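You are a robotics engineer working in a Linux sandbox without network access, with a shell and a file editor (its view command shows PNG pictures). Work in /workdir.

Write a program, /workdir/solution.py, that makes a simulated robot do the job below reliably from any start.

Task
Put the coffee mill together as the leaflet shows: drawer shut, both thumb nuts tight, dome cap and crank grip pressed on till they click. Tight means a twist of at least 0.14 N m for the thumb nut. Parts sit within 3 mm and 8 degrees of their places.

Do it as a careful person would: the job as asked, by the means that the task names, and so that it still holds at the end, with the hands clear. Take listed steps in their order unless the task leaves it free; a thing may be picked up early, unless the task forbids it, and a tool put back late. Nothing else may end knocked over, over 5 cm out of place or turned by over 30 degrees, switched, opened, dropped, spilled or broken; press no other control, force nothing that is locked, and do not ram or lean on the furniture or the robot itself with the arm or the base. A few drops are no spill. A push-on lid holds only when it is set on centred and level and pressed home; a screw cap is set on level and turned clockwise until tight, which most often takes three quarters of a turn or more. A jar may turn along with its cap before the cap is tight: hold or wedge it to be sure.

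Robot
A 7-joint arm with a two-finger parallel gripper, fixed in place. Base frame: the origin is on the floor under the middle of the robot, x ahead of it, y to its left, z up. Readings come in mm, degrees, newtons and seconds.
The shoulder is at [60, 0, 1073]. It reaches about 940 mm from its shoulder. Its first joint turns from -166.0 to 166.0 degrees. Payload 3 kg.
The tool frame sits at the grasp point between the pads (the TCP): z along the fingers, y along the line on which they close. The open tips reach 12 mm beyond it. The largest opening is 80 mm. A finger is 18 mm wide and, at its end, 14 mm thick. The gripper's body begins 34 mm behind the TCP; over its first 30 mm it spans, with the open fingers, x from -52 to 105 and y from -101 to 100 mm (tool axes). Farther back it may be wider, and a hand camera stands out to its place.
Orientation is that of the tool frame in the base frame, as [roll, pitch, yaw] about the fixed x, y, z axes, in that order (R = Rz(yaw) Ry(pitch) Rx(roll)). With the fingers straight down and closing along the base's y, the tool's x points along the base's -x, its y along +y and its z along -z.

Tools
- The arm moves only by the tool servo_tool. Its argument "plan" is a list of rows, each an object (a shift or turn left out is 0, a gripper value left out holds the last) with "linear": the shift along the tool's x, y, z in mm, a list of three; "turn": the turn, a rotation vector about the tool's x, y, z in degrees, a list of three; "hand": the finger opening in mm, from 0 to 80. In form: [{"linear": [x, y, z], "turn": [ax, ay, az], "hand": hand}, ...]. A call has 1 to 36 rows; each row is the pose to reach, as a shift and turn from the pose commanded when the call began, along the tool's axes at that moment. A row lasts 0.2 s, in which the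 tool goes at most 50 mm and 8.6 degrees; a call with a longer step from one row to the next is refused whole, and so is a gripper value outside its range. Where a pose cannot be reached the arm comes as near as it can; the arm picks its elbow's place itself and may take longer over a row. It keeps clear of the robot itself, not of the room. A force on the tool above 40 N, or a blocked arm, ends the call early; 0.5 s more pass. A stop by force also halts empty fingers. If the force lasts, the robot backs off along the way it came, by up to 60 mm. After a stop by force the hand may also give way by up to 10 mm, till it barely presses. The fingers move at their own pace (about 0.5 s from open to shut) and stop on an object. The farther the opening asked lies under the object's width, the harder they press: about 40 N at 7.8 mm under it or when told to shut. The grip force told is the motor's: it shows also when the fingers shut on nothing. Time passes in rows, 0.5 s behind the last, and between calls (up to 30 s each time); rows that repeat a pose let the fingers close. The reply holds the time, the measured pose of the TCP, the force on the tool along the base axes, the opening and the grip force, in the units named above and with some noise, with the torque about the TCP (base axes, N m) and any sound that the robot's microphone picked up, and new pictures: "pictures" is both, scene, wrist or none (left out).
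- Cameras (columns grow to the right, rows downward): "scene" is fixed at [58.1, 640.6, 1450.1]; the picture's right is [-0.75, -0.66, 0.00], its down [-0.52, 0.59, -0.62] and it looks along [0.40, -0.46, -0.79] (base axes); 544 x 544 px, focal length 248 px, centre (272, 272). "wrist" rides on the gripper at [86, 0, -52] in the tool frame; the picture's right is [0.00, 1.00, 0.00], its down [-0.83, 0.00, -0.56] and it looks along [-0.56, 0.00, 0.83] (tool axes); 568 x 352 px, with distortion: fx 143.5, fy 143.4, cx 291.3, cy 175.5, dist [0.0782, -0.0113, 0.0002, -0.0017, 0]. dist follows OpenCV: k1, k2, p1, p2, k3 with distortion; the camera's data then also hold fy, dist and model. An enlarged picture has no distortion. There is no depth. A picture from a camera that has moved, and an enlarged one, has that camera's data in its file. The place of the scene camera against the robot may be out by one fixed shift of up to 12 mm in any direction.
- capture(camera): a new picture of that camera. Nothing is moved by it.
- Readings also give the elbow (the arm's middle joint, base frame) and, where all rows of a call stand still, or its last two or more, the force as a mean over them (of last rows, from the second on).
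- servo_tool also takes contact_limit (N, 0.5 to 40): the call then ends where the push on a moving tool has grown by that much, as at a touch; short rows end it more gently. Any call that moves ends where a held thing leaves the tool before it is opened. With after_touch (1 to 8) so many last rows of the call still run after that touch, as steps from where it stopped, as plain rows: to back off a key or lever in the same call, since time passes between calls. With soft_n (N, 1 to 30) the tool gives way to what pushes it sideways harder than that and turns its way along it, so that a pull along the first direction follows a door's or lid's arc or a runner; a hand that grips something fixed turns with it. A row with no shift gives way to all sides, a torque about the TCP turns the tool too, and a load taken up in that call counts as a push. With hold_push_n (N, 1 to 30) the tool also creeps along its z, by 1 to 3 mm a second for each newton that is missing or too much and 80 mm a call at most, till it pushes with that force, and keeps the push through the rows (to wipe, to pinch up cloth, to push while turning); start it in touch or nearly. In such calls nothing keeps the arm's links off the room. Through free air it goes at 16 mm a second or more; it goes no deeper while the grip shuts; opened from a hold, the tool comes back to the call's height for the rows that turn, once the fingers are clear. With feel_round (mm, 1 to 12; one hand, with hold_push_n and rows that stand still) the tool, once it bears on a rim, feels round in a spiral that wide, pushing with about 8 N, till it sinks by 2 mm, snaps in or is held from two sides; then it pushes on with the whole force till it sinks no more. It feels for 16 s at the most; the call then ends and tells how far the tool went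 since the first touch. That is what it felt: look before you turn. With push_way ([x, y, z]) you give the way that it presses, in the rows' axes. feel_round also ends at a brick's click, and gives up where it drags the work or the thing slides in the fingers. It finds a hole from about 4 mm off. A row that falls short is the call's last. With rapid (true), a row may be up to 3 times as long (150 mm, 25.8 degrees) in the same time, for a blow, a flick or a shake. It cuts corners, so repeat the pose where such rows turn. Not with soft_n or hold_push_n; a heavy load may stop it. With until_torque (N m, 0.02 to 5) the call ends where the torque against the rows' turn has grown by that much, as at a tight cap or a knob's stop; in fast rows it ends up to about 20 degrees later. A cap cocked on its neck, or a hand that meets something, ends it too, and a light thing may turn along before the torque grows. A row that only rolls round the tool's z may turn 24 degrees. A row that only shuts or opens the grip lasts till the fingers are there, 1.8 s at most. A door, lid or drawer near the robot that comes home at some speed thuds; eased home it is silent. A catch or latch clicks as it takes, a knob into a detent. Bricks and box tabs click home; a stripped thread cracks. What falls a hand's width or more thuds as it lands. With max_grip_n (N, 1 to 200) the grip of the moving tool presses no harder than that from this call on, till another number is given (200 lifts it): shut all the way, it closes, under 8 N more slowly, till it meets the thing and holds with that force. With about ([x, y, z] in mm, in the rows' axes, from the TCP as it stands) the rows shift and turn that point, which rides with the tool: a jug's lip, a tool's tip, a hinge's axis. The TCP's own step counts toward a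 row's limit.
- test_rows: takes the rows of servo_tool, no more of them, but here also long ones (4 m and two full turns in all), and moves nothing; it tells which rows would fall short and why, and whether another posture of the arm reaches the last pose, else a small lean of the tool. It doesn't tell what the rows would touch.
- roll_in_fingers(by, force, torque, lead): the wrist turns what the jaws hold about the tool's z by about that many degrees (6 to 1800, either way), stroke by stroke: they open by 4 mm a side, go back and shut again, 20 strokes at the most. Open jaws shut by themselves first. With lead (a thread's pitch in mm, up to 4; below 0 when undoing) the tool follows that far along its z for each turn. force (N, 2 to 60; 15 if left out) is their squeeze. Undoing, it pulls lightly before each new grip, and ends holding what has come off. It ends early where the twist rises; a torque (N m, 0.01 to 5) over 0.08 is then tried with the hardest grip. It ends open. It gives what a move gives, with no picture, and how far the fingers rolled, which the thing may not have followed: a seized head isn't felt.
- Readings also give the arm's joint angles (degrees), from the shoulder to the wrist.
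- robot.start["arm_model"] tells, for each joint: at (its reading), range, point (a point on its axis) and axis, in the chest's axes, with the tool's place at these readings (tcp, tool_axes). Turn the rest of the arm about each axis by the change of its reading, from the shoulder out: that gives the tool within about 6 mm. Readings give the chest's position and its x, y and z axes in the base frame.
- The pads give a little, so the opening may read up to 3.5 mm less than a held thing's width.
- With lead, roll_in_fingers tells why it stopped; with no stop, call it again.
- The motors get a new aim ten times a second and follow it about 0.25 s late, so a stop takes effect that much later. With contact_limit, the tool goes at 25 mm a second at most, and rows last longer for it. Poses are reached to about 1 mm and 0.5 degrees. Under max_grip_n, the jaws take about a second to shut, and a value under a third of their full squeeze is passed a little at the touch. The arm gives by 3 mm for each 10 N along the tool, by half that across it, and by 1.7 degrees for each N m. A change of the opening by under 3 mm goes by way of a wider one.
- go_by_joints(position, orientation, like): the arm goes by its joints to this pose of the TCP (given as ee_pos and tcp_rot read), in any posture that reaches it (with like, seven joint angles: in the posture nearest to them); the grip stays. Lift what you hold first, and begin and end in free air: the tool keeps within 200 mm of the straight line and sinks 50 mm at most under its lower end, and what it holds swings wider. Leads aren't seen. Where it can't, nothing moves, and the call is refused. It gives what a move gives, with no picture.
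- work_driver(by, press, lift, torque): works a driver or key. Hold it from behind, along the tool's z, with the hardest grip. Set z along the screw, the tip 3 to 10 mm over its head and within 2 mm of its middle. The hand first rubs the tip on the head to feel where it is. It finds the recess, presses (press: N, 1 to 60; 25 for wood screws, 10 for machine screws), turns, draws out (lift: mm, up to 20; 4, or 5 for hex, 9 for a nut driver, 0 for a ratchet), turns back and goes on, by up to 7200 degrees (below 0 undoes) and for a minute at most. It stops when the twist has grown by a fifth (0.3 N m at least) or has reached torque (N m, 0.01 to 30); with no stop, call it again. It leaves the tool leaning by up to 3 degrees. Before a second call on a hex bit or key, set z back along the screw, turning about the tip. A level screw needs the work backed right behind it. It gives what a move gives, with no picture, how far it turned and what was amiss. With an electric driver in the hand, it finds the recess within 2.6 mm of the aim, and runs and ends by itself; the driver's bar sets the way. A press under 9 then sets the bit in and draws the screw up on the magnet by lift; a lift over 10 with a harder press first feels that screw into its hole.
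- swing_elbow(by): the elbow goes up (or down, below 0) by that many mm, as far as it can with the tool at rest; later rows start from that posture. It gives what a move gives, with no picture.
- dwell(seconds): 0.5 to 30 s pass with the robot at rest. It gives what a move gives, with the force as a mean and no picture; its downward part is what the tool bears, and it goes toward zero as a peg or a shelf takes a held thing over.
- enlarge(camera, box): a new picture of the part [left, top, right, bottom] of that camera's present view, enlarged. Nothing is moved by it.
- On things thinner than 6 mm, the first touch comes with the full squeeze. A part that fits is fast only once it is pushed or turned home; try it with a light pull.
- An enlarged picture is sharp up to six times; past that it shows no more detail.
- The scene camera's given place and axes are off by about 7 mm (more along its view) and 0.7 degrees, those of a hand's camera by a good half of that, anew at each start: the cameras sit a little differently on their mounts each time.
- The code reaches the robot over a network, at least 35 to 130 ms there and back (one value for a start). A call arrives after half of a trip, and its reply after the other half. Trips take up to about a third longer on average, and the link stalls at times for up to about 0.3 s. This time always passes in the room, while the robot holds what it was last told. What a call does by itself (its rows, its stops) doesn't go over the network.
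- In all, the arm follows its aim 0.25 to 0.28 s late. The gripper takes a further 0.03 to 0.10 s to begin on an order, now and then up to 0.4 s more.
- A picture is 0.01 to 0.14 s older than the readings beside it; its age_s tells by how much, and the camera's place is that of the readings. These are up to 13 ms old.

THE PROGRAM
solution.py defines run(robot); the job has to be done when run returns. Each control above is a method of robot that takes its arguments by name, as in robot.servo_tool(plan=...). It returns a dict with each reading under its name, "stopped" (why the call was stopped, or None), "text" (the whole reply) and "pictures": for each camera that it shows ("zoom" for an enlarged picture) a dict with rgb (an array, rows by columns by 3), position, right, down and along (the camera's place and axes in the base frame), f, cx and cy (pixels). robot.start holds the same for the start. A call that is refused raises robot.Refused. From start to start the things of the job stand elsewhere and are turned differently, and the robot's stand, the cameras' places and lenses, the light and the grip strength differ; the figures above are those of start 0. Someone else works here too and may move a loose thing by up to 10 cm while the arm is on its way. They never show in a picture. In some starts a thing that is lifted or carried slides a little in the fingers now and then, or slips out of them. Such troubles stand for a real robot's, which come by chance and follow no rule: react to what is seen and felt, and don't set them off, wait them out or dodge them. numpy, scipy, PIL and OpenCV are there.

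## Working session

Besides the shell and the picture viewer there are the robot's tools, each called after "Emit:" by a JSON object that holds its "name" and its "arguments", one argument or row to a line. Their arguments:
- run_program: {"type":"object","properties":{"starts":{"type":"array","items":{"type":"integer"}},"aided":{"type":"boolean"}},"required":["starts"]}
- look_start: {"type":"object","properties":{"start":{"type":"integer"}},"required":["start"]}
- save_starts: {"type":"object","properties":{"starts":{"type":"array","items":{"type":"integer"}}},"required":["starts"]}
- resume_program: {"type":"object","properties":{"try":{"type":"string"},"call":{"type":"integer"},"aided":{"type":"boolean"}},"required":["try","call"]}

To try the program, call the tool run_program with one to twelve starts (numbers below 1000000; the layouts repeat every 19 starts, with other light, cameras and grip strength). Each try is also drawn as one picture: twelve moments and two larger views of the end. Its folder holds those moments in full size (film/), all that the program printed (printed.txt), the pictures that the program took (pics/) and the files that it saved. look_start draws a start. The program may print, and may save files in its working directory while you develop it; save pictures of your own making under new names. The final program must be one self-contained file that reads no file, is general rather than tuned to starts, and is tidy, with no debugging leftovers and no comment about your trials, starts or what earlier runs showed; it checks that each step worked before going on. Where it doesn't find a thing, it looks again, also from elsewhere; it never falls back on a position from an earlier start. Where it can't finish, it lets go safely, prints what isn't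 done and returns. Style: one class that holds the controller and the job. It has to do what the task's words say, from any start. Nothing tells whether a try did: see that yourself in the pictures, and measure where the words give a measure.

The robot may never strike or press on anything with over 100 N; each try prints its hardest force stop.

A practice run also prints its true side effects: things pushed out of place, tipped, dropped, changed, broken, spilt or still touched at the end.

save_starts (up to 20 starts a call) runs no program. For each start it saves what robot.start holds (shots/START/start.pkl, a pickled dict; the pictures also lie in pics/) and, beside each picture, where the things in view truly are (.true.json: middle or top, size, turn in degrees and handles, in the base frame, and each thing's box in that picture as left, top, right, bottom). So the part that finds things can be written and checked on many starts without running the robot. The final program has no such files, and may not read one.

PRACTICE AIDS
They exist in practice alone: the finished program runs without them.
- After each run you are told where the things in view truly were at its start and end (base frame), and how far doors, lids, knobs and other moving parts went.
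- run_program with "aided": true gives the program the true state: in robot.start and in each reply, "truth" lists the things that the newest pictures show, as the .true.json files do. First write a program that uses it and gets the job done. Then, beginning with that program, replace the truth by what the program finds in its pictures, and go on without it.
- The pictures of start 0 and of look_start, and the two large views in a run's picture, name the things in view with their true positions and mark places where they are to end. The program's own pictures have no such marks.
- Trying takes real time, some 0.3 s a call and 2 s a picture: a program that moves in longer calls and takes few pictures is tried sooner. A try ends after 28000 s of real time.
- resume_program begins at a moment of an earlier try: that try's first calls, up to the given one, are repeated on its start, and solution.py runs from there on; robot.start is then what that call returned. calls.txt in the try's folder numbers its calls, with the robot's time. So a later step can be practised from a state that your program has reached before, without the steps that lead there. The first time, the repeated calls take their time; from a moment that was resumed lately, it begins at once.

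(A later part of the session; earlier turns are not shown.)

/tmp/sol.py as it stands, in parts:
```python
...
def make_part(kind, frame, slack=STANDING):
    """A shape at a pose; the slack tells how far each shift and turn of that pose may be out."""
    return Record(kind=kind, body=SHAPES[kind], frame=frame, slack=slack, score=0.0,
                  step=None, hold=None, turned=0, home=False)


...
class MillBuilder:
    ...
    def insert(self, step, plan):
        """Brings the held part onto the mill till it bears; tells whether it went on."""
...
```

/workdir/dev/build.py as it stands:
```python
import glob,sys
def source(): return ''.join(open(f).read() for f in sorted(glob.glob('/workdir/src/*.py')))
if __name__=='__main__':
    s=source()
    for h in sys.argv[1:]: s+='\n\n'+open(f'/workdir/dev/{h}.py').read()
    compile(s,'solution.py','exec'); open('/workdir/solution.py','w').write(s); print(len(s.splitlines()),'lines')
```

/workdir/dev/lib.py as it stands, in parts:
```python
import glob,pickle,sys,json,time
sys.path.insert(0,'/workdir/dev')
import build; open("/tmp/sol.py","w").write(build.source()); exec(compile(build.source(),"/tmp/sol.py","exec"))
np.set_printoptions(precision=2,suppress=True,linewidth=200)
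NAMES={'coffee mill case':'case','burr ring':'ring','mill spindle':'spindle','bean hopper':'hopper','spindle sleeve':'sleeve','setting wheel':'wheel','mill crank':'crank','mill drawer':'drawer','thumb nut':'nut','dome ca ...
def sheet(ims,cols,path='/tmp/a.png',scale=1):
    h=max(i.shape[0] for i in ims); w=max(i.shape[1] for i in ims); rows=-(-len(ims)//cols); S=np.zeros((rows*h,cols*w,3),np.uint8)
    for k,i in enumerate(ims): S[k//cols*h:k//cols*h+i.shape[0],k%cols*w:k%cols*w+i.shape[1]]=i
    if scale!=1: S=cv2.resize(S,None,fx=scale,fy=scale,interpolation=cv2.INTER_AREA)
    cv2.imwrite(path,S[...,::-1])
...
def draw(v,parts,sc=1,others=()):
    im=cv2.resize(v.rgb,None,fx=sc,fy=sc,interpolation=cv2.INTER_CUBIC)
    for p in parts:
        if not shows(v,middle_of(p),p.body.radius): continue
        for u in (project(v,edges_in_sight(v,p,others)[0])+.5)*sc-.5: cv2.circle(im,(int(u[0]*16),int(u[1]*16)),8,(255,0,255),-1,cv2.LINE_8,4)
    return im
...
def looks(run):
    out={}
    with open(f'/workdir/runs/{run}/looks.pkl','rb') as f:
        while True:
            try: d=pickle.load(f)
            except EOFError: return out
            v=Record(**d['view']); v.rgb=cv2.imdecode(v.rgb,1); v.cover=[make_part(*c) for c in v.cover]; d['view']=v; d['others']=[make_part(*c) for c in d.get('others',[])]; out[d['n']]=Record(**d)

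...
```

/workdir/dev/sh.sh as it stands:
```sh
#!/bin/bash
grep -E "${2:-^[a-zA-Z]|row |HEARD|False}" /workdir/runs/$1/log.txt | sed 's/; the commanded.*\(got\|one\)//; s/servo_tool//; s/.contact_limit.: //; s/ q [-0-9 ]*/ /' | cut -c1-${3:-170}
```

```bash
cd /workdir && dev/sh.sh 026_start8 "." 130 | grep -m1 -B6 "TROUBLE.*wheel"; dev/sh.sh 026_start8 "." 150 | awk '/STATE.*crank/,/STATE.*cap/' | grep -E "TOUCH|short|track|hold|hyp|insp"; for s in 1 12; do grep -E "^push|HEARD|STATE" runs/026_start$s/log.txt | awk '/STATE.*cap/,0' | sed 's/.*HEARD/H/; s/push //' | awk '{printf "%s|", $0}' | sed -E 's/([0-9]\.[0-9])[0-9]/\1/g; s/ \|/|/g'; echo; done
```

```text
  1091  3  1354.20 [392.1, 270.4, 958.0] F [-0.5, -0.1, 0.9] M 0.00 o 47.80 
  1092  12  1357.20 [140.1, 593.8, 960.0] F [-0.7, -0.5, 0.4] M 0.02 o 47.80 
  1093  6  1359.00 [138.3, 594.7, 794.9] F [-0.7, 0.1, 0.3] M 0.02 o 47.80 
   track 1094 wheel 1 True 0.82 [-0.07  0.27  0.04] [0.   0.   0.01]
  1095  2  1360.10 [138.3, 594.8, 793.1] F [-0.1, 0.4, -0.4] M 0.01 o 47.80 
  1096  15 {4} 1363.80 [137.8, 594.2, 752.4] F [-1.0, 0.3, 0.2] M 0.03 o 47.80 row 15: TOUCH 
TROUBLE 1096 wheel RuntimeError("something is in the hand's way") creep < grip < pick_up < put_on
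   track 1209 crank 1 True 0.59 [-0.22  0.21 -0.21] [-0.   -0.   -0.18]
   track 1212 crank 1 True 0.57 [0.39 0.86 0.14] [0.   0.   1.13]
hyp 0.27 0.41 [2.93 0.01 1.59] [ 0.47 -5.93  0.47]
   hold 1216 crank 0.41 [ 1.1  -0.02 -0.34] [ 0.58 -5.92 -0.23] true-est [-3.9  -4.12  2.66] tilt 1 6.06
   track 1219 hopper 1 True 0.75 [0.31 0.24 0.04] [0.   0.   0.01]
hyp 0.34 0.36 [ 2.15  0.3  -1.94] [-0.05  1.42  0.39]
   hold 1220 crank 0.34 [ 0.07 -0.15  0.05] [ 0.11  0.   -0.15] true-est [-2.77  5.86  3.24] tilt 7 0.58
hyp 0.34 0.36 [-0.12  0.2  -0.17] [-0.46  0.97  0.28]
   hold 1222 crank 0.34 [-0.   -0.    0.01] [ 0.02  0.   -0.02] true-est [-2.65  5.76  2.96] tilt 7 0.25
   track 1223 hopper 1 True 0.76 [-0.05  0.16  0.03] [ 0.  0. -0.]
   track 1224 spindle 1 True 0.52 [ 1.47 -0.37 -0.  ] [ 0. -0.  0.]
  1226  21 {5} 1497.20 [394.4, 269.6, 928.5] F [-0.3, 0.2, -1.0] M 0.01 o 19.40 row 13: TOUCH 
  1227  11 {5} 1500.00 [395.0, 270.1, 916.5] F [-0.1, 0.2, 1.0] M -0.01 o 19.40 row 11: TOUCH 
short crank 0.39 [ 1.47 -0.37  0.  ]
   track 1233 hopper 1 True 0.69 [-0.29 -0.21  0.03] [0.   0.   0.09]
   track 1234 crank 1 False 0.24 [0. 0. 0.] [0. 0. 0.]
inspect crank False 0.24 [0.  0.  0.5] [0. 0. 0.]
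   track 1236 hopper 1 True 0.60 [ 0.03  0.27 -0.03] [-0.   -0.   -0.02]
   track 1237 crank 1 False 0.23 [0. 0. 0.] [0. 0. 0.]
inspect crank False 0.23 [ 0. -0. -0.] [0. 0. 0.]
   track 1239 hopper 1 True 0.71 [ 0.38 -0.33 -0.01] [ 0.   -0.   -0.05]
   track 1240 crank 1 True 0.30 [ 0.21 -0.58  0.11] [ 0.13 -0.66 -1.48]
inspect crank True 0.30 [ 0.1   0.61 -0.89] [ 0.13 -0.66 -1.48]
STATE 880 cap|4.0 0.0|4.0 0.0|3.0 -0.4|3.0 -0.4|2.1 -0.0|2.1 -0.1|2.1 -0.3|1.9 2.0|1.9 2.2|1.7 4.7|1.7 4.6|1.7 4.5|1.7 7.3|1.7 7.3|1.7 7.0|H snap|0.5 7.3 snap|STATE 952 grip|3.9 0.0|3.9 -0.1|2.7 0.2|2.7 0.1|2.7 0.3|1.9 0.0|1.9 0.3|1.9 0.2|0.7 0.2|0.7 0.1|-0.1 0.4|-0.1 0.4|-0.6 1.0|-0.6 0.9|-1.1 1.5|-1.2 1.1|H snap|-1.7 1.5 snap|STATE 1004 cap|3.9 -0.1|2.9 -0.1|2.9 0.4|1.7 0.2|1.7 -0.1|1.7 -0.1|0.8 0.0|0.8 0.1|0.5 1.5|0.4 2.1|0.4 2.1|0.4 3.0|0.4 4.7|0.4 4.8|0.4 4.8|0.5 7.1|0.5 7.1|0.2 8.9|0.2 8.8|0.2 11.4|0.2 11.5|0.2 11.3|0.2 11.4|0.2 13.1|0.2 15.4|0.2 15.5|0.2 15.7|0.1 17.8|STATE 1043 drawer|
STATE 841 cap|3.4 -0.3|3.4 0.0|3.3 -0.1|2.1 0.1|2.1 -0.1|H snap|1.5 0.9 snap|STATE 886 grip|STATE 950 grip|H snap|3.3 0.0 snap|STATE 986 cap|4.4 0.0|4.5 0.0|4.5 0.1|3.5 0.0|3.5 0.0|2.7 0.2|2.7 -0.0|2.3 0.4|1.3 0.4|1.3 0.2|1.3 0.1|1.2 1.9|1.2 2.4|1.2 2.5|1.1 4.9|1.1 4.9|1.1 4.3|1.2 7.5|1.2 7.1|1.2 7.1|1.1 8.7|1.1 9.1|1.1 11.2|1.1 11.0|1.1 13.8|1.1 13.8|1.1 12.7|1.1 15.4|1.1 15.0|1.1 16.9|STATE 1027 drawer|
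```

```bash
cd /workdir && export OMP_NUM_THREADS=1 OPENBLAS_NUM_THREADS=1; cat > /tmp/t.py <<'E'
import sys; sys.path.insert(0,'/workdir/dev')
from lib import *
ims=[]
for r,ns in (('026_start1',(111,112)),('026_start3',(748,761)),('026_start8',(1212,1216,1240,1245,1248))):
  L=looks(r)
  for n in ns:
    d=L[n]; ims.append(draw(d.view,[make_part(d.kind,d.after)],1,d.others)[::-1,::-1])
  last=None; out=[]
  for n,d in L.items():
    t=[(t['centre'][:2],t['yaw']) for t in d.truth if t['name']=='coffee mill case']
    if t and (last is None or norm(np.subtract(t[0][0],last[0]))>1.5 or abs(t[0][1]-last[1])>1): last=t[0]; out.append(f'{n} {d.kind} {last[0][0]:.0f},{last[0][1]:.0f},{last[1]:.0f}')
  print(r,*out,sep=' | ')
sheet(ims,3,scale=.8)
E
python3 /tmp/t.py; dev/sh.sh 026_start3 "." 130 | grep -m1 -B30 "TROUBLE.*mill" | cut -c1-120
```

```text
026_start1 | 70 case 540,352,-39 | 81 case 521,353,-89 | 362 nut 520,351,-89 | 464 nut 520,349,-90 | 708 nut 519,351,-91 | 768 nut 518,353,-92
026_start3 | 66 nut 712,430,110 | 147 case 653,391,-91 | 412 nut 654,389,-92 | 580 nut 652,390,-94 | 622 nut 652,392,-94 | 658 nut 651,394,-96 | 676 nut 651,396,-97 | 694 nut 650,398,-99 | 721 nut 650,400,-100 | 748 nut 649,402,-102
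  735 dwell 0 {'seconds': 0.5} 936.20 [614.8, 453.8, 842.9] F [-0.4, 3.1, -0.1] M -0.02 o 20.20 
  736  26 {'until_torque': 0.19999999999999998} 941.90 [613.5, 453.1, 842.9] F [-1.0, -3.6, 0.8] M -0.02 o 20.20 
stroke -0.17 65.39 0 -0.02 28.00
  737  3  943.70 [613.5, 453.1, 842.9] F [0.0, 0.0, 0.0] M 0.03 o 29.40 
  738  4  945.10 [614.1, 454.0, 843.2] F [0.4, -0.5, -0.2] M -0.04 o 29.40 
   track 739 nut 1 True 0.56 [-0.17  1.06  0.01] [ 0.   -0.   -0.02]
  740  2 {4} 946.20 [614.0, 455.7, 844.1] F [-0.2, -0.2, 0.8] M 0.04 o 29.40 
  741  3  947.60 [613.9, 455.5, 844.0] F [-0.8, -1.2, -0.8] M 0.02 o 19.80 
  742 dwell 0 {'seconds': 0.5} 948.70 [613.9, 455.5, 844.0] F [-1.0, 0.6, -0.3] M -0.01 o 19.80 
  743 dwell 0 {'seconds': 0.5} 949.80 [613.9, 455.5, 844.0] F [-0.7, -0.9, 0.8] M 0.02 o 19.80 
  744 dwell 0 {'seconds': 0.5} 950.80 [613.9, 455.5, 844.0] F [-0.9, -1.4, -0.2] M 0.06 o 19.80 
  745  26 {'until_torque': 0.18666666666666665} 958.20 [613.7, 455.6, 843.8] F [1.3, -0.4, -0.1] M 0.02 o 19.80 row 26: 
stroke -0.35 64.79 1 0.02 28.50
  746  3  959.60 [613.7, 455.6, 843.8] F [0.0, 0.6, 0.0] M -0.01 o 29.80 
  747  4  961.00 [614.7, 455.1, 843.9] F [-0.2, 0.3, -0.7] M -0.02 o 29.80 
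   track 748 nut 1 True 0.57 [-0.04  1.25  0.01] [ 0.   -0.   -0.01]
  749  2 {4} 962.10 [614.4, 455.4, 843.6] F [0.7, 1.2, 0.4] M -0.03 o 29.80 
  750  3  963.50 [614.0, 456.1, 843.5] F [0.1, -0.5, 0.1] M 0.01 o 19.90 
  751 dwell 0 {'seconds': 0.5} 964.50 [614.0, 456.1, 843.5] F [0.2, 0.1, 0.1] M 0.02 o 19.90 
  752 dwell 0 {'seconds': 0.5} 965.60 [614.0, 456.1, 843.5] F [0.1, 0.6, -0.5] M 0.05 o 19.90 
  753 dwell 0 {'seconds': 0.5} 966.70 [614.0, 456.1, 843.5] F [0.9, 0.3, -0.3] M 0.06 o 19.90 
  754  26 {'until_torque': 0.16666666666666666} 967.70 [614.2, 456.0, 843.5] F [0.7, 1.0, 0.2] M -0.04 o 19.90 row 3: th
stroke -0.53 2.29 2 -0.04 27.60
  755  3  968.90 [614.2, 456.0, 843.5] F [0.7, -1.1, 0.0] M -0.03 o 29.70 
  756  2  969.90 [614.2, 456.0, 843.5] F [0.2, -1.0, 0.3] M 0.01 o 29.70 
  757  6  971.70 [614.0, 455.3, 883.3] F [0.1, -0.6, 0.3] M 0.02 o 29.70 
  758  3  973.20 [614.1, 455.2, 883.3] F [0.1, -1.0, -0.5] M 0.01 o 80.00 
  759  3  974.40 [613.8, 455.2, 958.2] F [0.3, -0.6, -0.5] M 0.01 o 80.00 
  760  2  975.50 [611.2, 436.0, 958.8] F [0.0, -0.3, 0.5] M 0.00 o 80.00 
   track 761 hopper 1 False 0.10 [0. 0. 0.] [0. 0. 0.]
TROUBLE 761 nut RuntimeError('the mill is not where it was') require < sight_mill < inspectTraceback (most recent call last):
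  File "/tmp/t.py", line 7, in <module>
    d=L[n]; ims.append(draw(d.view,[make_part(d.kind,d.after)],1,d.others)[::-1,::-1])
      ~^^^
KeyError: 1245
```

View /tmp/a.png

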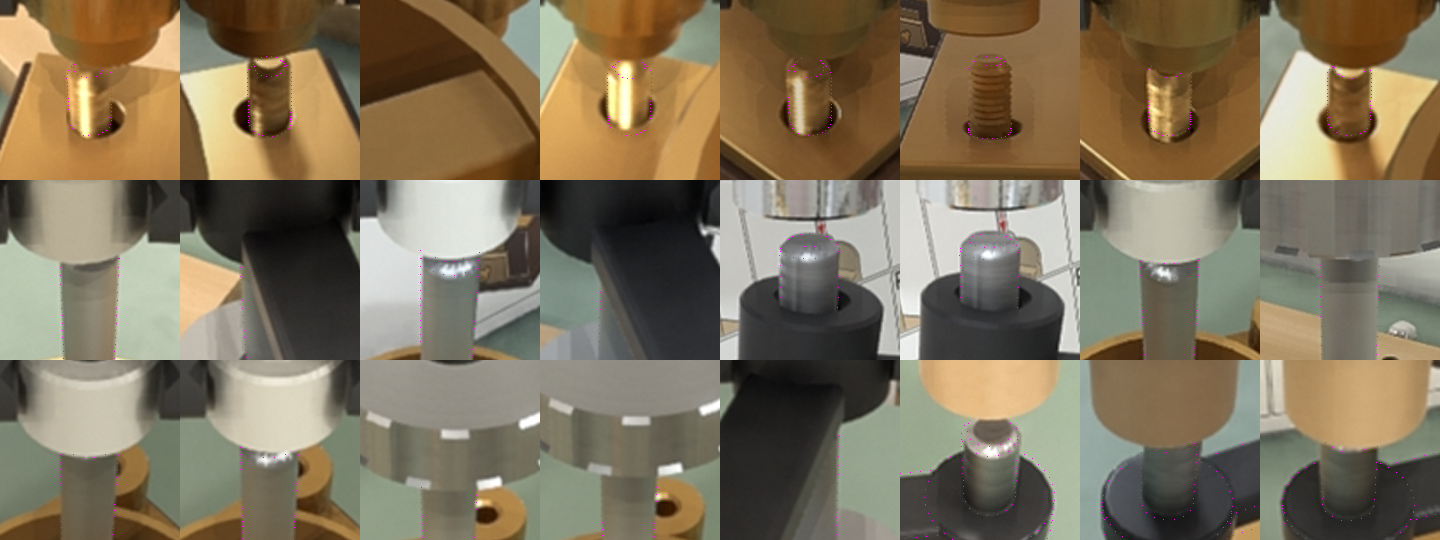

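```bash
cd /workdir && export OMP_NUM_THREADS=1 OPENBLAS_NUM_THREADS=1; cat > dev/lk.py <<'E'
import sys; sys.path.insert(0,'/workdir/dev')
from lib import *
# usage: lk.py cols scale RUN:n,n,.. ...
ims=[]
for a in sys.argv[3:]:
  r,ns=a.split(':'); L=looks(r)
  for n in map(int,ns.split(',')):
    n=max(k for k in L if k<=n); d=L[n]; im=draw(d.view,[make_part(d.kind,d.after)],1,d.others)[::-1,::-1].copy(); cv2.putText(im,f'{r[9:]}:{n}',(4,18),0,.6,(255,0,0),2); ims.append(im)
sheet(ims,int(sys.argv[1]),scale=float(sys.argv[2]))
E
python3 dev/lk.py 3 .85 026_start1:112,141,145 026_start8:1212,1216,1240,1249 026_start3:748,761
```

```text
(no output)
```

View /tmp/a.png

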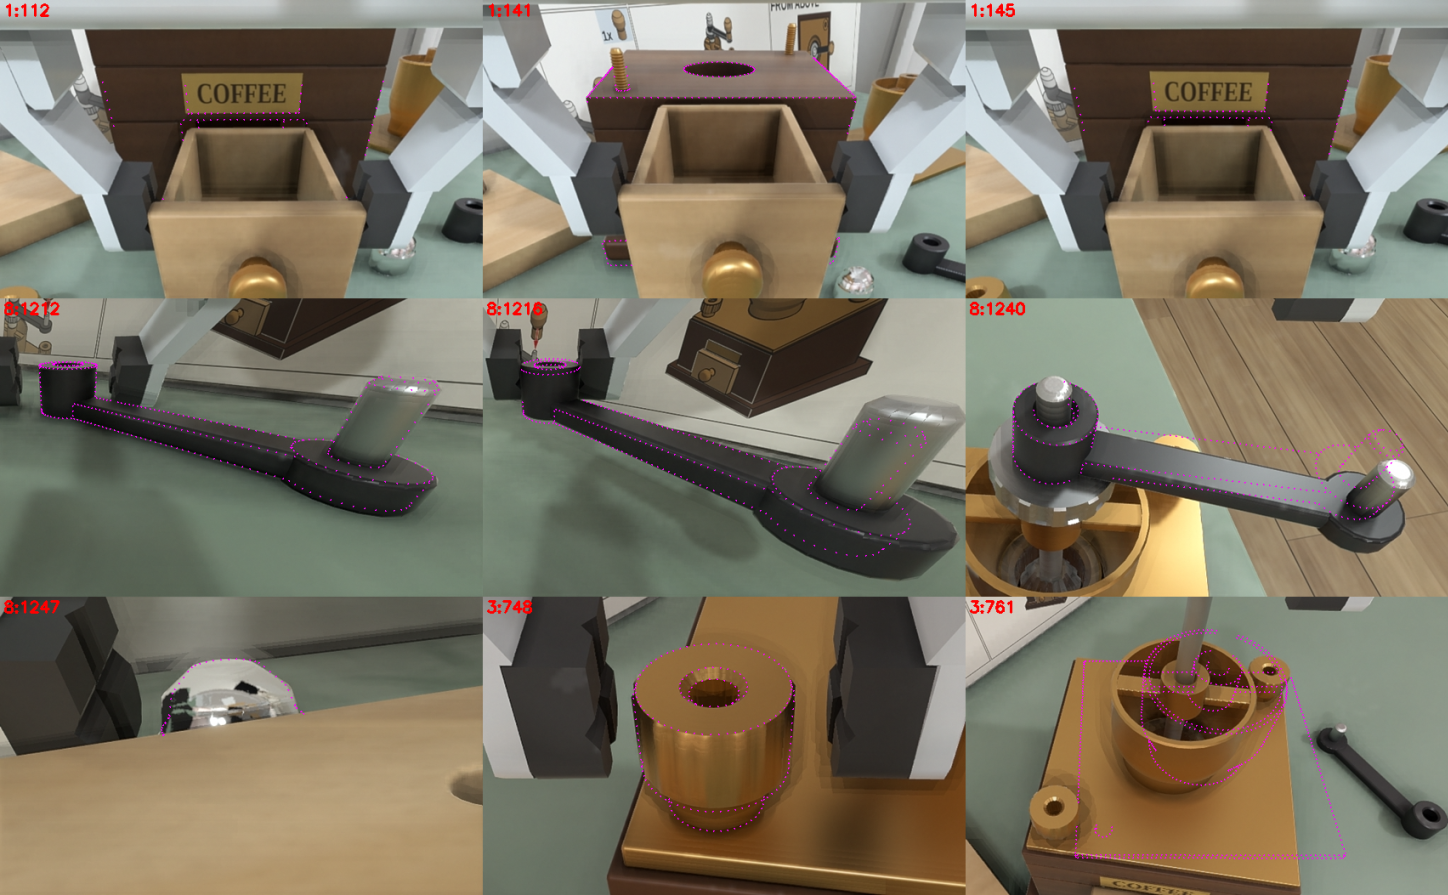

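```bash
cd /workdir && wc -l src/*.py && cat src/0_head.py src/a_geometry.py src/b_shapes.py src/c_pictures.py
```

```text
   15 src/0_head.py
  223 src/a_geometry.py
   80 src/b_shapes.py
   83 src/c_pictures.py
  137 src/d_fitting.py
  192 src/e_finding.py
   82 src/g_hand.py
  143 src/m1_motion.py
  194 src/m2_seeing.py
  248 src/m3_planning.py
  284 src/m4_job.py
 1681 total
"""Puts the coffee mill together. Lengths are in mm, angles in degrees, forces in newtons."""

from contextlib import suppress
from functools import cache
from itertools import product
from types import SimpleNamespace as Record

import cv2
import numpy as np
from numpy.linalg import norm
from scipy import ndimage
from scipy.spatial import KDTree
from scipy.spatial.transform import Rotation


# ---------------------------------------------------------------- rigid motions

UP = np.array([0.0, 0.0, 1.0])


def pose(position=(0, 0, 0), turn=(0, 0, 0)):
    """4 x 4 pose from a position and a rotation vector in degrees."""
    result = np.eye(4)
    result[:3, :3] = Rotation.from_rotvec(np.array(turn, float), degrees=True).as_matrix()
    result[:3, 3] = position
    return result


def inverse(frame):
    return np.linalg.inv(frame)


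def apply(frame, points):
    return np.asarray(points, float) @ frame[:3, :3].T + frame[:3, 3]


def moved(frame, shift=(0, 0, 0), turn=(0, 0, 0)):
    """The frame shifted, and turned about its own origin, both along its parent's axes."""
    result = pose(turn=turn) @ frame
    result[:3, 3] = frame[:3, 3] + shift
    return result


def turn_between(start, end):
    """Rotation vector in degrees, along the parent's axes, that takes one frame to the other."""
    return Rotation.from_matrix(end[:3, :3] @ start[:3, :3].T).as_rotvec(degrees=True)


def turn_onto(source, target):
    """Smallest rotation vector in degrees that takes one unit vector to the other."""
    axis = np.cross(source, target)
    return unit(axis) * np.degrees(np.arctan2(norm(axis), source @ target))


def unit(vectors):
    return vectors / np.maximum(norm(vectors, axis=-1, keepdims=True), 1e-9)


def wrap(angle):
    return (angle + 180) % 360 - 180


def bearing(vector):
    return np.degrees(np.arctan2(vector[..., 1], vector[..., 0]))


def tilt(frame):
    return np.degrees(np.arccos(np.clip(frame[..., 2, 2], -1, 1)))


def lattice(*axes):
    return np.stack(np.meshgrid(*axes, indexing="ij"), -1).reshape(-1, len(axes)).astype(float)


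def steps(low, high, step):
    """Middles of equal intervals, about a step long, between two values."""
    count = max(1, round(abs(high - low) / step))
    return low + (np.arange(count) + 0.5) * (high - low) / count


def thin(points, cell):
    """One of the points from each cell of a grid."""
    return points[np.unique(np.floor(points / cell), axis=0, return_index=True)[1]]


# ---------------------------------------------------------------- shapes

def lathe(profile, colour, at=(0, 0, 0), turn=(0, 0, 0), cut=False):
    """Solid of revolution; the (radius, height) corners run counter-clockwise round its section."""
    corners = np.array(profile, float)
    low = corners[:, 1].min() - 1
    section = np.zeros((int((np.ptp(corners[:, 1]) + 2) * 10), int(corners[:, 0].max() * 10) + 10), np.uint8)
    cv2.fillPoly(section, [np.rint((corners - [0, low]) * 10).astype(np.int32)], 1)
    depth = (ndimage.distance_transform_edt(section) - ndimage.distance_transform_edt(1 - section)) / 10
    along = unit(np.roll(corners, -1, 0) - corners)
    return Record(corners=corners, normals=along[:, ::-1] * [1, -1], depth=depth, low=low,
                  frame=pose(at, turn), colour=colour, cut=cut, half=None)


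def box(x, y, z, colour, cut=False):
    spans = np.array([x, y, z], float)
    return Record(half=np.ptp(spans, axis=1) / 2, frame=pose(spans.mean(1)), colour=colour, cut=cut)


def depth_in_solid(solid, points):
    local = (points - solid.frame[:3, 3]) @ solid.frame[:3, :3]
    if solid.half is not None:
        return (solid.half - np.abs(local)).min(-1)
    rows = np.clip((local[..., 2] - solid.low) * 10 + 0.5, 0, solid.depth.shape[0] - 1)
    columns = np.minimum(np.hypot(local[..., 0], local[..., 1]) * 10 + 0.5, solid.depth.shape[1] - 1)
    return solid.depth[rows.astype(int), columns.astype(int)]


def depth_in(solids, points):
    """How deep the points lie in the material; below zero outside it."""
    depth = np.max([depth_in_solid(solid, points) for solid in solids if not solid.cut], 0)
    for solid in solids:
        if solid.cut:
            depth = np.minimum(depth, -depth_in_solid(solid, points))
    return depth


def revolve(radius, height, angles):
    radius, height, angles = np.broadcast_arrays(radius, height, angles)
    return np.stack([radius * np.cos(angles), radius * np.sin(angles), height], -1)


def solid_creases(solid, step):
    """Rows of point, tangent and both face normals along a solid's creases, in its own frame."""
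    if solid.half is None:
        for index, (radius, height) in enumerate(solid.corners):
            if radius > 0:
                angles = steps(0, 2 * np.pi, min(step / radius, 0.5))
                yield (revolve(radius, height, angles), revolve(1.0, 0.0, angles + np.pi / 2),
                       revolve(*solid.normals[index - 1], angles), revolve(*solid.normals[index], angles))
        return
    for axis, first, second in product(range(3), (-1, 1), (-1, 1)):
        along, one, other = np.roll(np.eye(3), -axis, 0) * [[1], [first], [second]]
        run = steps(-solid.half[axis], solid.half[axis], step)[:, None]
        yield np.broadcast_arrays((one + other) * solid.half + run * along, along, one, other)


def solid_skin(solid, step):
    """Rows of point and normal on a solid's faces, in its own frame."""
    if solid.half is None:
        for start, end, normal in zip(solid.corners, np.roll(solid.corners, -1, 0), solid.normals):
            for share in steps(0, 1, step / norm(end - start)):
                radius, height = start + share * (end - start)
                if radius > 0:
                    angles = steps(0, 2 * np.pi, min(step / radius, 1.0))
                    yield revolve(radius, height, angles), revolve(*normal, angles)
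        return
    for axis, side in product(range(3), (-1, 1)):
        spans = [[side * half] if k == axis else steps(-half, half, step) for k, half in enumerate(solid.half)]
        yield np.broadcast_arrays(lattice(*spans), side * np.eye(3)[axis])


def solid_limbs(solid, eye, step):
    """Rows of point and tangent where a round solid's faces turn away from the eye."""
    eye = apply(inverse(solid.frame), eye)
    for start, end, normal in zip(solid.corners, np.roll(solid.corners, -1, 0), solid.normals):
        if normal[0] > 0.05:
            radius, height = (start + steps(0, 1, step / norm(end - start))[:, None] * (end - start)).T
            cosine = (radius - normal[1] / normal[0] * (eye[2] - height)) / max(np.hypot(*eye[:2]), 1e-6)
            real = np.abs(cosine) < 1
            for side in (-1, 1):
                angles = np.arctan2(eye[1], eye[0]) + side * np.arccos(cosine[real])
                yield revolve(radius[real], height[real], angles), revolve(*unit(end - start), angles)


def gather(solid, pieces):
    """Joins rows of a point and its directions, and carries them into the part's frame."""
    rows = np.concatenate([np.stack(piece, 1) for piece in pieces]) @ solid.frame[:3, :3].T
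    rows[:, 0] += solid.frame[:3, 3]
    return rows


def shape(step, *solids):
    """A part made of solids and cuts, with points every step along its creases and on its faces."""
    creases, skin, colours = [], [], []
    for solid in solids:
        rows = gather(solid, solid_creases(solid, step))
        corner = unit(rows[:, 2] + rows[:, 3])
        across = np.cross(rows[:, 1], corner)
        filled = sum(depth_in(solids, rows[:, 0] + 0.5 * way) > 0 for way in (corner, -corner, across, -across))
        smooth = (rows[:, 2] * rows[:, 3]).sum(1) > 0.8
        creases.append(rows[(filled % 2 == 1) | smooth])
        rows = gather(solid, solid_skin(solid, 2 * step)) * [[1], [-1 if solid.cut else 1]]
        rows = rows[(depth_in(solids, rows[:, 0] + 0.4 * rows[:, 1]) < 0)
                    & (depth_in(solids, rows[:, 0] - 0.4 * rows[:, 1]) > 0)]
        skin.append(rows)
        colours += [solid.colour] * len(rows)
    creases, skin = np.concatenate(creases), np.concatenate(skin)
    low, high = skin[:, 0].min(0), skin[:, 0].max(0)
    middle = (low + high) / 2
    return Record(solids=solids, step=step, creases=creases, skin=skin, colours=np.array(colours),
                  low=low, high=high, middle=middle, radius=norm(skin[:, 0] - middle, axis=1).max(),
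                  cloud=thin(np.r_[creases[:, 0], skin[:, 0]], 2.5 * step),
                  round=len(solids) == 1 and solids[0].half is None, outlines={})


def hidden(body, points, eye):
    """Which points the body hides from the eye; all are given in the body's frame."""
    rays = unit(eye - points)
    with np.errstate(divide="ignore", invalid="ignore"):
        bounds = np.stack([(body.low - points) / rays, (body.high - points) / rays])
    enter = np.maximum(np.nanmax(bounds.min(0), 1), 0.5)
    leave = np.minimum(np.nanmin(bounds.max(0), 1), norm(eye - points, axis=1))
    result = leave > enter
    if result.any():
        length = (leave - enter)[result, None]
        run = enter[result, None] + length * steps(0, 1, 1.5 / length.max())
        samples = points[result, None] + run[..., None] * rays[result, None]
        result[result] = (depth_in(body.solids, samples) > 0.2).any(1)
    return result


def trace_outline(body, eye):
    rows = body.creases
    facing = np.einsum("nkj,nj->nk", rows[:, 2:], eye - rows[:, 0]) > 0
    sharp = (rows[:, 2] * rows[:, 3]).sum(1) <= 0.8
    found = [rows[sharp | (facing[:, 0] != facing[:, 1]), :2]]
    found += [gather(solid, solid_limbs(solid, eye, body.step))
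              for solid in body.solids if solid.half is None and not solid.cut]
    rows = np.concatenate(found)
    return rows[~hidden(body, rows[:, 0], eye)]


def outline(body, eye):
    """Rows of point and tangent along the edges that the body shows to an eye in its frame."""
    spin = pose(turn=(0, 0, bearing(eye) if body.round else 0))[:3, :3]
    way = eye @ spin - body.middle
    key = (*np.rint(20 * unit(way)), round(6 * np.log(norm(way))))
    if key not in body.outlines:
        body.outlines[key] = trace_outline(body, eye @ spin)
    return body.outlines[key] @ spin.T


# ---------------------------------------------------------------- the kit

STUDS = [(46, 46, 80), (-46, -46, 80)]
CRANK_THROW = 75.5
CRANK_DROOP = 3.3
CRANK_SAG = pose((0, 0, 0.6), (0, CRANK_DROOP, 0))
DRAWER_LEFT_OUT = 22
THREAD_PITCH = 1
NUT_TORQUE = 0.21
PRESS_FORCE = 16

SHAPES = dict(
    case=shape(3, box((-68, 68), (-68, 68), (0, 16), "walnut"),
               box((-59.9, 59.9), (-59.9, 59.9), (16, 79.8), "walnut"),
               box((-29, 29), (-59.9, 30), (16, 50), "walnut", cut=True),
               box((-25, 25), (-60.3, -59.9), (52.4, 66), "brass"),
               lathe([(0, 58), (4.5, 58), (4.5, 68), (19.6, 68), (19.6, 80), (0, 80)], "any", cut=True),
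               *[lathe([(0, 0), (3, 0), (3, 12.5), (2, 14), (0, 14)], "brass", at=stud) for stud in STUDS]),
    block=shape(4, box((-85, 85), (-60, 60), (0, 14), "beech")),
    hopper=shape(2, box((-58, 58), (-58, 58), (0.3, 3.7), "brass"),
                 lathe([(20, 3.7), (23.5, 3.7), (23.5, 12), (28.7, 25), (29.4, 51), (28.9, 52), (27, 52), (26.5, 26),
                        (20, 13)], "brass"),
                 lathe([(4.4, 42), (9.5, 42), (9.5, 58), (4.4, 58)], "brass"),
                 box((-28, -8), (-4, 4), (47.5, 50.8), "brass"), box((8, 28), (-4, 4), (47.5, 50.8), "brass"),
                 *[lathe([(0, 0), (radius, 0), (radius, 3.7), (0, 3.7)], "any", at=(x, y, 0), cut=True)
                   for x, y, radius in ((46, 46, 3.8), (-46, -46, 3.8), (0, 0, 20))]),
    drawer=shape(2, box((-27.9, 27.9), (-32, 56), (0, 31.9), "beech"),
                 box((-28.3, 28.3), (-40, -32), (0, 35.4), "beech"),
                 box((-24.1, 24.1), (-32, 52), (4, 31.9), "beech", cut=True),
                 lathe([(0, 0), (2.3, 0), (2.3, 6), (8, 9.5), (8, 13.3), (5.2, 15.7), (0, 16)], "brass",
                       at=(0, -40, 18), turn=(90, 0, 0))),
    spindle=shape(1.5, lathe([(0, 0), (4, 0), (4, 9.3), (11.5, 9.3), (11.5, 14), (5.6, 30), (4, 30), (4, 122.8),
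                              (2.8, 124), (0, 124)], "nickel")),
    crank=shape(1.5, box((8, 68), (-6, 6), (0, 5), "iron"),
                lathe([(4.3, 0), (9.9, 0), (9.9, 15.7), (5.2, 16), (4.3, 15)], "iron"),
                lathe([(0, 0), (9.5, 0), (9.5, 5.4), (0, 5.4)], "iron", at=(CRANK_THROW, 0, 0)),
                lathe([(0, 5.4), (3.8, 5.4), (3.8, 18.5), (3, 19.5), (0, 19.5)], "any", at=(CRANK_THROW, 0, 0))),
    grip=shape(1, lathe([(0, 0), (8.9, 0), (8.6, 14.3), (12.6, 21.5), (13.5, 31.3), (9.8, 37.3), (0, 39)], "beech")),
    nut=shape(1, lathe([(3.2, 1), (4.3, 0), (7, 0), (7, 6.5), (10.3, 6.5), (10.3, 17), (9.9, 18), (4.3, 18),
                        (3.2, 17)], "brass")),
    ring=shape(1.5, lathe([(13.1, 2), (15, 0), (18, 0), (19, 1), (19, 20), (18, 21), (15, 21), (13.1, 19)], "steel")),
    wheel=shape(1.5, lathe([(4.3, 1), (5.3, 0), (16.4, 0), (16.8, 1), (16.8, 8), (16.4, 9), (5.3, 9), (4.3, 8)],
                           "steel")),
    sleeve=shape(1, lathe([(4.3, 1), (5.3, 0), (9, 0.5), (9, 11.5), (5.3, 12), (4.3, 11)], "nylon")),
    cap=shape(1, lathe([(0, 0), (9.4, 0), (9.4, 9.3), (8.3, 10.5), (7.3, 13.4), (4.5, 16.2), (0, 17)], "steel")),
    stud=shape(0.7, lathe([(0, 4), (3, 4), (3, 12.5), (2, 14), (0, 14)], "brass")),
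    pads=shape(0.7, box((-8.7, 8.7), (-9.5, 9.5), (-6.3, 9.2), "iron")),
    finger=shape(6, box((-9.5, 9.5), (-0.5, 14), (-7.5, 10.5), "any"), box((-10, 10), (5, 20), (-14, -7.5), "any"),
                 box((-11, 11), (10, 27), (-37, -14), "any"), box((-21, 21), (-45, 100), (-60, -30), "any")),
)

KIT = ("case", "hopper", "block", "drawer", "crank", "spindle", "grip", "wheel", "ring", "nut", "nut", "sleeve", "cap")
NAMES = dict(block="parts block", ring="burr ring", nut="thumb nut", wheel="setting wheel", cap="dome cap",
             grip="crank grip")

# Width at which a part is gripped, and the heights on it under which the finger tips may not go.
HOLDS = dict(case=(40.4, [70.5]), drawer=(56.5, [22]), ring=(38, [13]), spindle=(7.8, [95, 45]), hopper=(58.5, [33]),
             nut=(20.6, [7.5]), sleeve=(18, [2]), wheel=(33.6, [1]), crank=(19.8, [1.5]), cap=(18.8, [1]),
             grip=(26.5, [17]))


def leaflet_step(kind, seat, entry, host, proud=0, droop=0):
    return Record(kind=kind, seat=pose(seat, (0, droop, 0)), entry=np.array(entry, float), host=host, proud=proud)


# In the case's frame: where a part sits, how far from there it first meets the mill, and what it goes onto.
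LEAFLET = [
    leaflet_step("drawer", (0, -28, 16), (0, -88, 0), "case"),
    leaflet_step("ring", (0, 0, 68), (0, 0, 12), "case"),
    leaflet_step("spindle", (0, 0, 59), (0, 0, 30), "case"),
    leaflet_step("hopper", (0, 0, 80), (0, 0, 103), "case"),
    *[leaflet_step("nut", (x, y, 84), (0, 0, 10), "stud", 6) for x, y, _ in STUDS],
    leaflet_step("sleeve", (0, 0, 138), (0, 0, 45), "spindle"),
    leaflet_step("wheel", (0, 0, 150), (0, 0, 33), "spindle"),
    leaflet_step("crank", (0, 0, 159), (0, 0, 24), "spindle"),
    leaflet_step("cap", (0, 0, 175), (0, 0, 8), "spindle", 2),
    leaflet_step("grip", (CRANK_THROW + 0.3, 0, 160.7), (0.8, 0, 14), "crank", 2, CRANK_DROOP),
]


# ---------------------------------------------------------------- pictures

def camera_frame(picture):
    axes = np.array([picture["right"], picture["down"], picture["along"]]).T
    return pose(picture["position"], Rotation.from_matrix(axes).as_rotvec(degrees=True))


def make_view(picture):
    """A picture with its camera, and with the warmth, greenness and brightness of its pixels."""
    rgb = np.ascontiguousarray(picture["rgb"], np.uint8)
    logs = np.log(cv2.GaussianBlur(rgb.astype(np.float32), (0, 0), 1.2) + 6)
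    tones = logs @ np.float32([[1, -0.5, 1 / 3], [0, 1, 1 / 3], [-1, -0.5, 1 / 3]])
    return Record(rgb=rgb, tones=tones, told=camera_frame(picture), frame=camera_frame(picture),
                  focal=picture["f"], centre=np.array([picture["cx"], picture["cy"]]) - 0.5,
                  bend=picture.get("dist", (0, 0))[:2], size=np.array(rgb.shape[1::-1]), cover=[])


def project(view, points):
    local = (points - view.frame[:3, 3]) @ view.frame[:3, :3]
    flat = local[..., :2] / np.maximum(local[..., 2:], 1e-3)
    if any(view.bend):
        square = (flat ** 2).sum(-1, keepdims=True).clip(max=5)
        flat = flat * (1 + view.bend[0] * square + view.bend[1] * square ** 2)
    return flat * view.focal + view.centre


def in_picture(view, pixels, margin=2):
    return ((pixels >= margin) & (pixels < view.size - 1 - margin)).all(-1)


def look_up(image, pixels):
    columns = np.clip(pixels[..., 0] + 0.5, 0, image.shape[1] - 1).astype(int)
    rows = np.clip(pixels[..., 1] + 0.5, 0, image.shape[0] - 1).astype(int)
    return image[rows, columns]


def table_tone(views):
    """The tone of the table top, which is the greenest large thing in view."""
    tones = np.concatenate([view.tones[::4, ::4].reshape(-1, 3) for view in views])
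    green = tones[:, 1] - 0.35 * np.abs(tones[:, 0])
    tone = np.median(tones[green > np.quantile(green, 0.96)], 0)
    for _ in range(5):
        tone = np.median(tones[is_table(tones - tone)], 0)
    return tone


def is_table(tones):
    """Which tones, taken against the table's, are those of the table in light or shade."""
    return (np.abs(tones[..., 0]) < 0.14) & (tones[..., 1] > -0.045) & (tones[..., 1] < 0.08)


def bare(views, tone, points):
    """In how many views the table shows through each point, and how many hold that point at all."""
    green, seen = np.zeros((2,) + points.shape[:-1], int)
    for view in views:
        pixels = project(view, points)
        inside = in_picture(view, pixels)
        green[inside] += is_table(look_up(view.tones, pixels[inside]) - tone)
        seen += inside
    return green, seen


def largest_patch(mask):
    labels, _ = ndimage.label(mask)
    return mask & (labels == 1 + np.bincount(labels.ravel(), minlength=2)[1:].argmax())


def find_table(views, tone, height):
    """The table's frame (y points at the wall behind it) and its extent in that frame, or None."""
    span = np.arange(-1200, 1200, 6)
    points = lattice(span, span, [height])
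    green = (bare(views, tone, points)[0] > 0) & (norm(points[:, :2], axis=1) < 1200)
    green = ndimage.binary_opening(green.reshape(len(span), -1), iterations=2)
    points = points[(green & largest_patch(ndimage.binary_dilation(green, iterations=4))).ravel()]
    if len(points) < 2000:
        return None
    ways = revolve(1.0, 0.0, np.radians(np.arange(0, 180, 0.25)))
    way = ways[np.argmin([np.ptp(np.quantile(points @ way, (0.003, 0.997))) for way in ways])]
    frame = pose((0, 0, height), (0, 0, bearing(way * np.mean(points @ way)) - 90))
    low, high = np.quantile(apply(inverse(frame), points)[:, :2], (0.001, 0.999), axis=0)
    return Record(frame=frame, low=np.maximum(low, -600), high=np.minimum(high, (750, 1200)))
```

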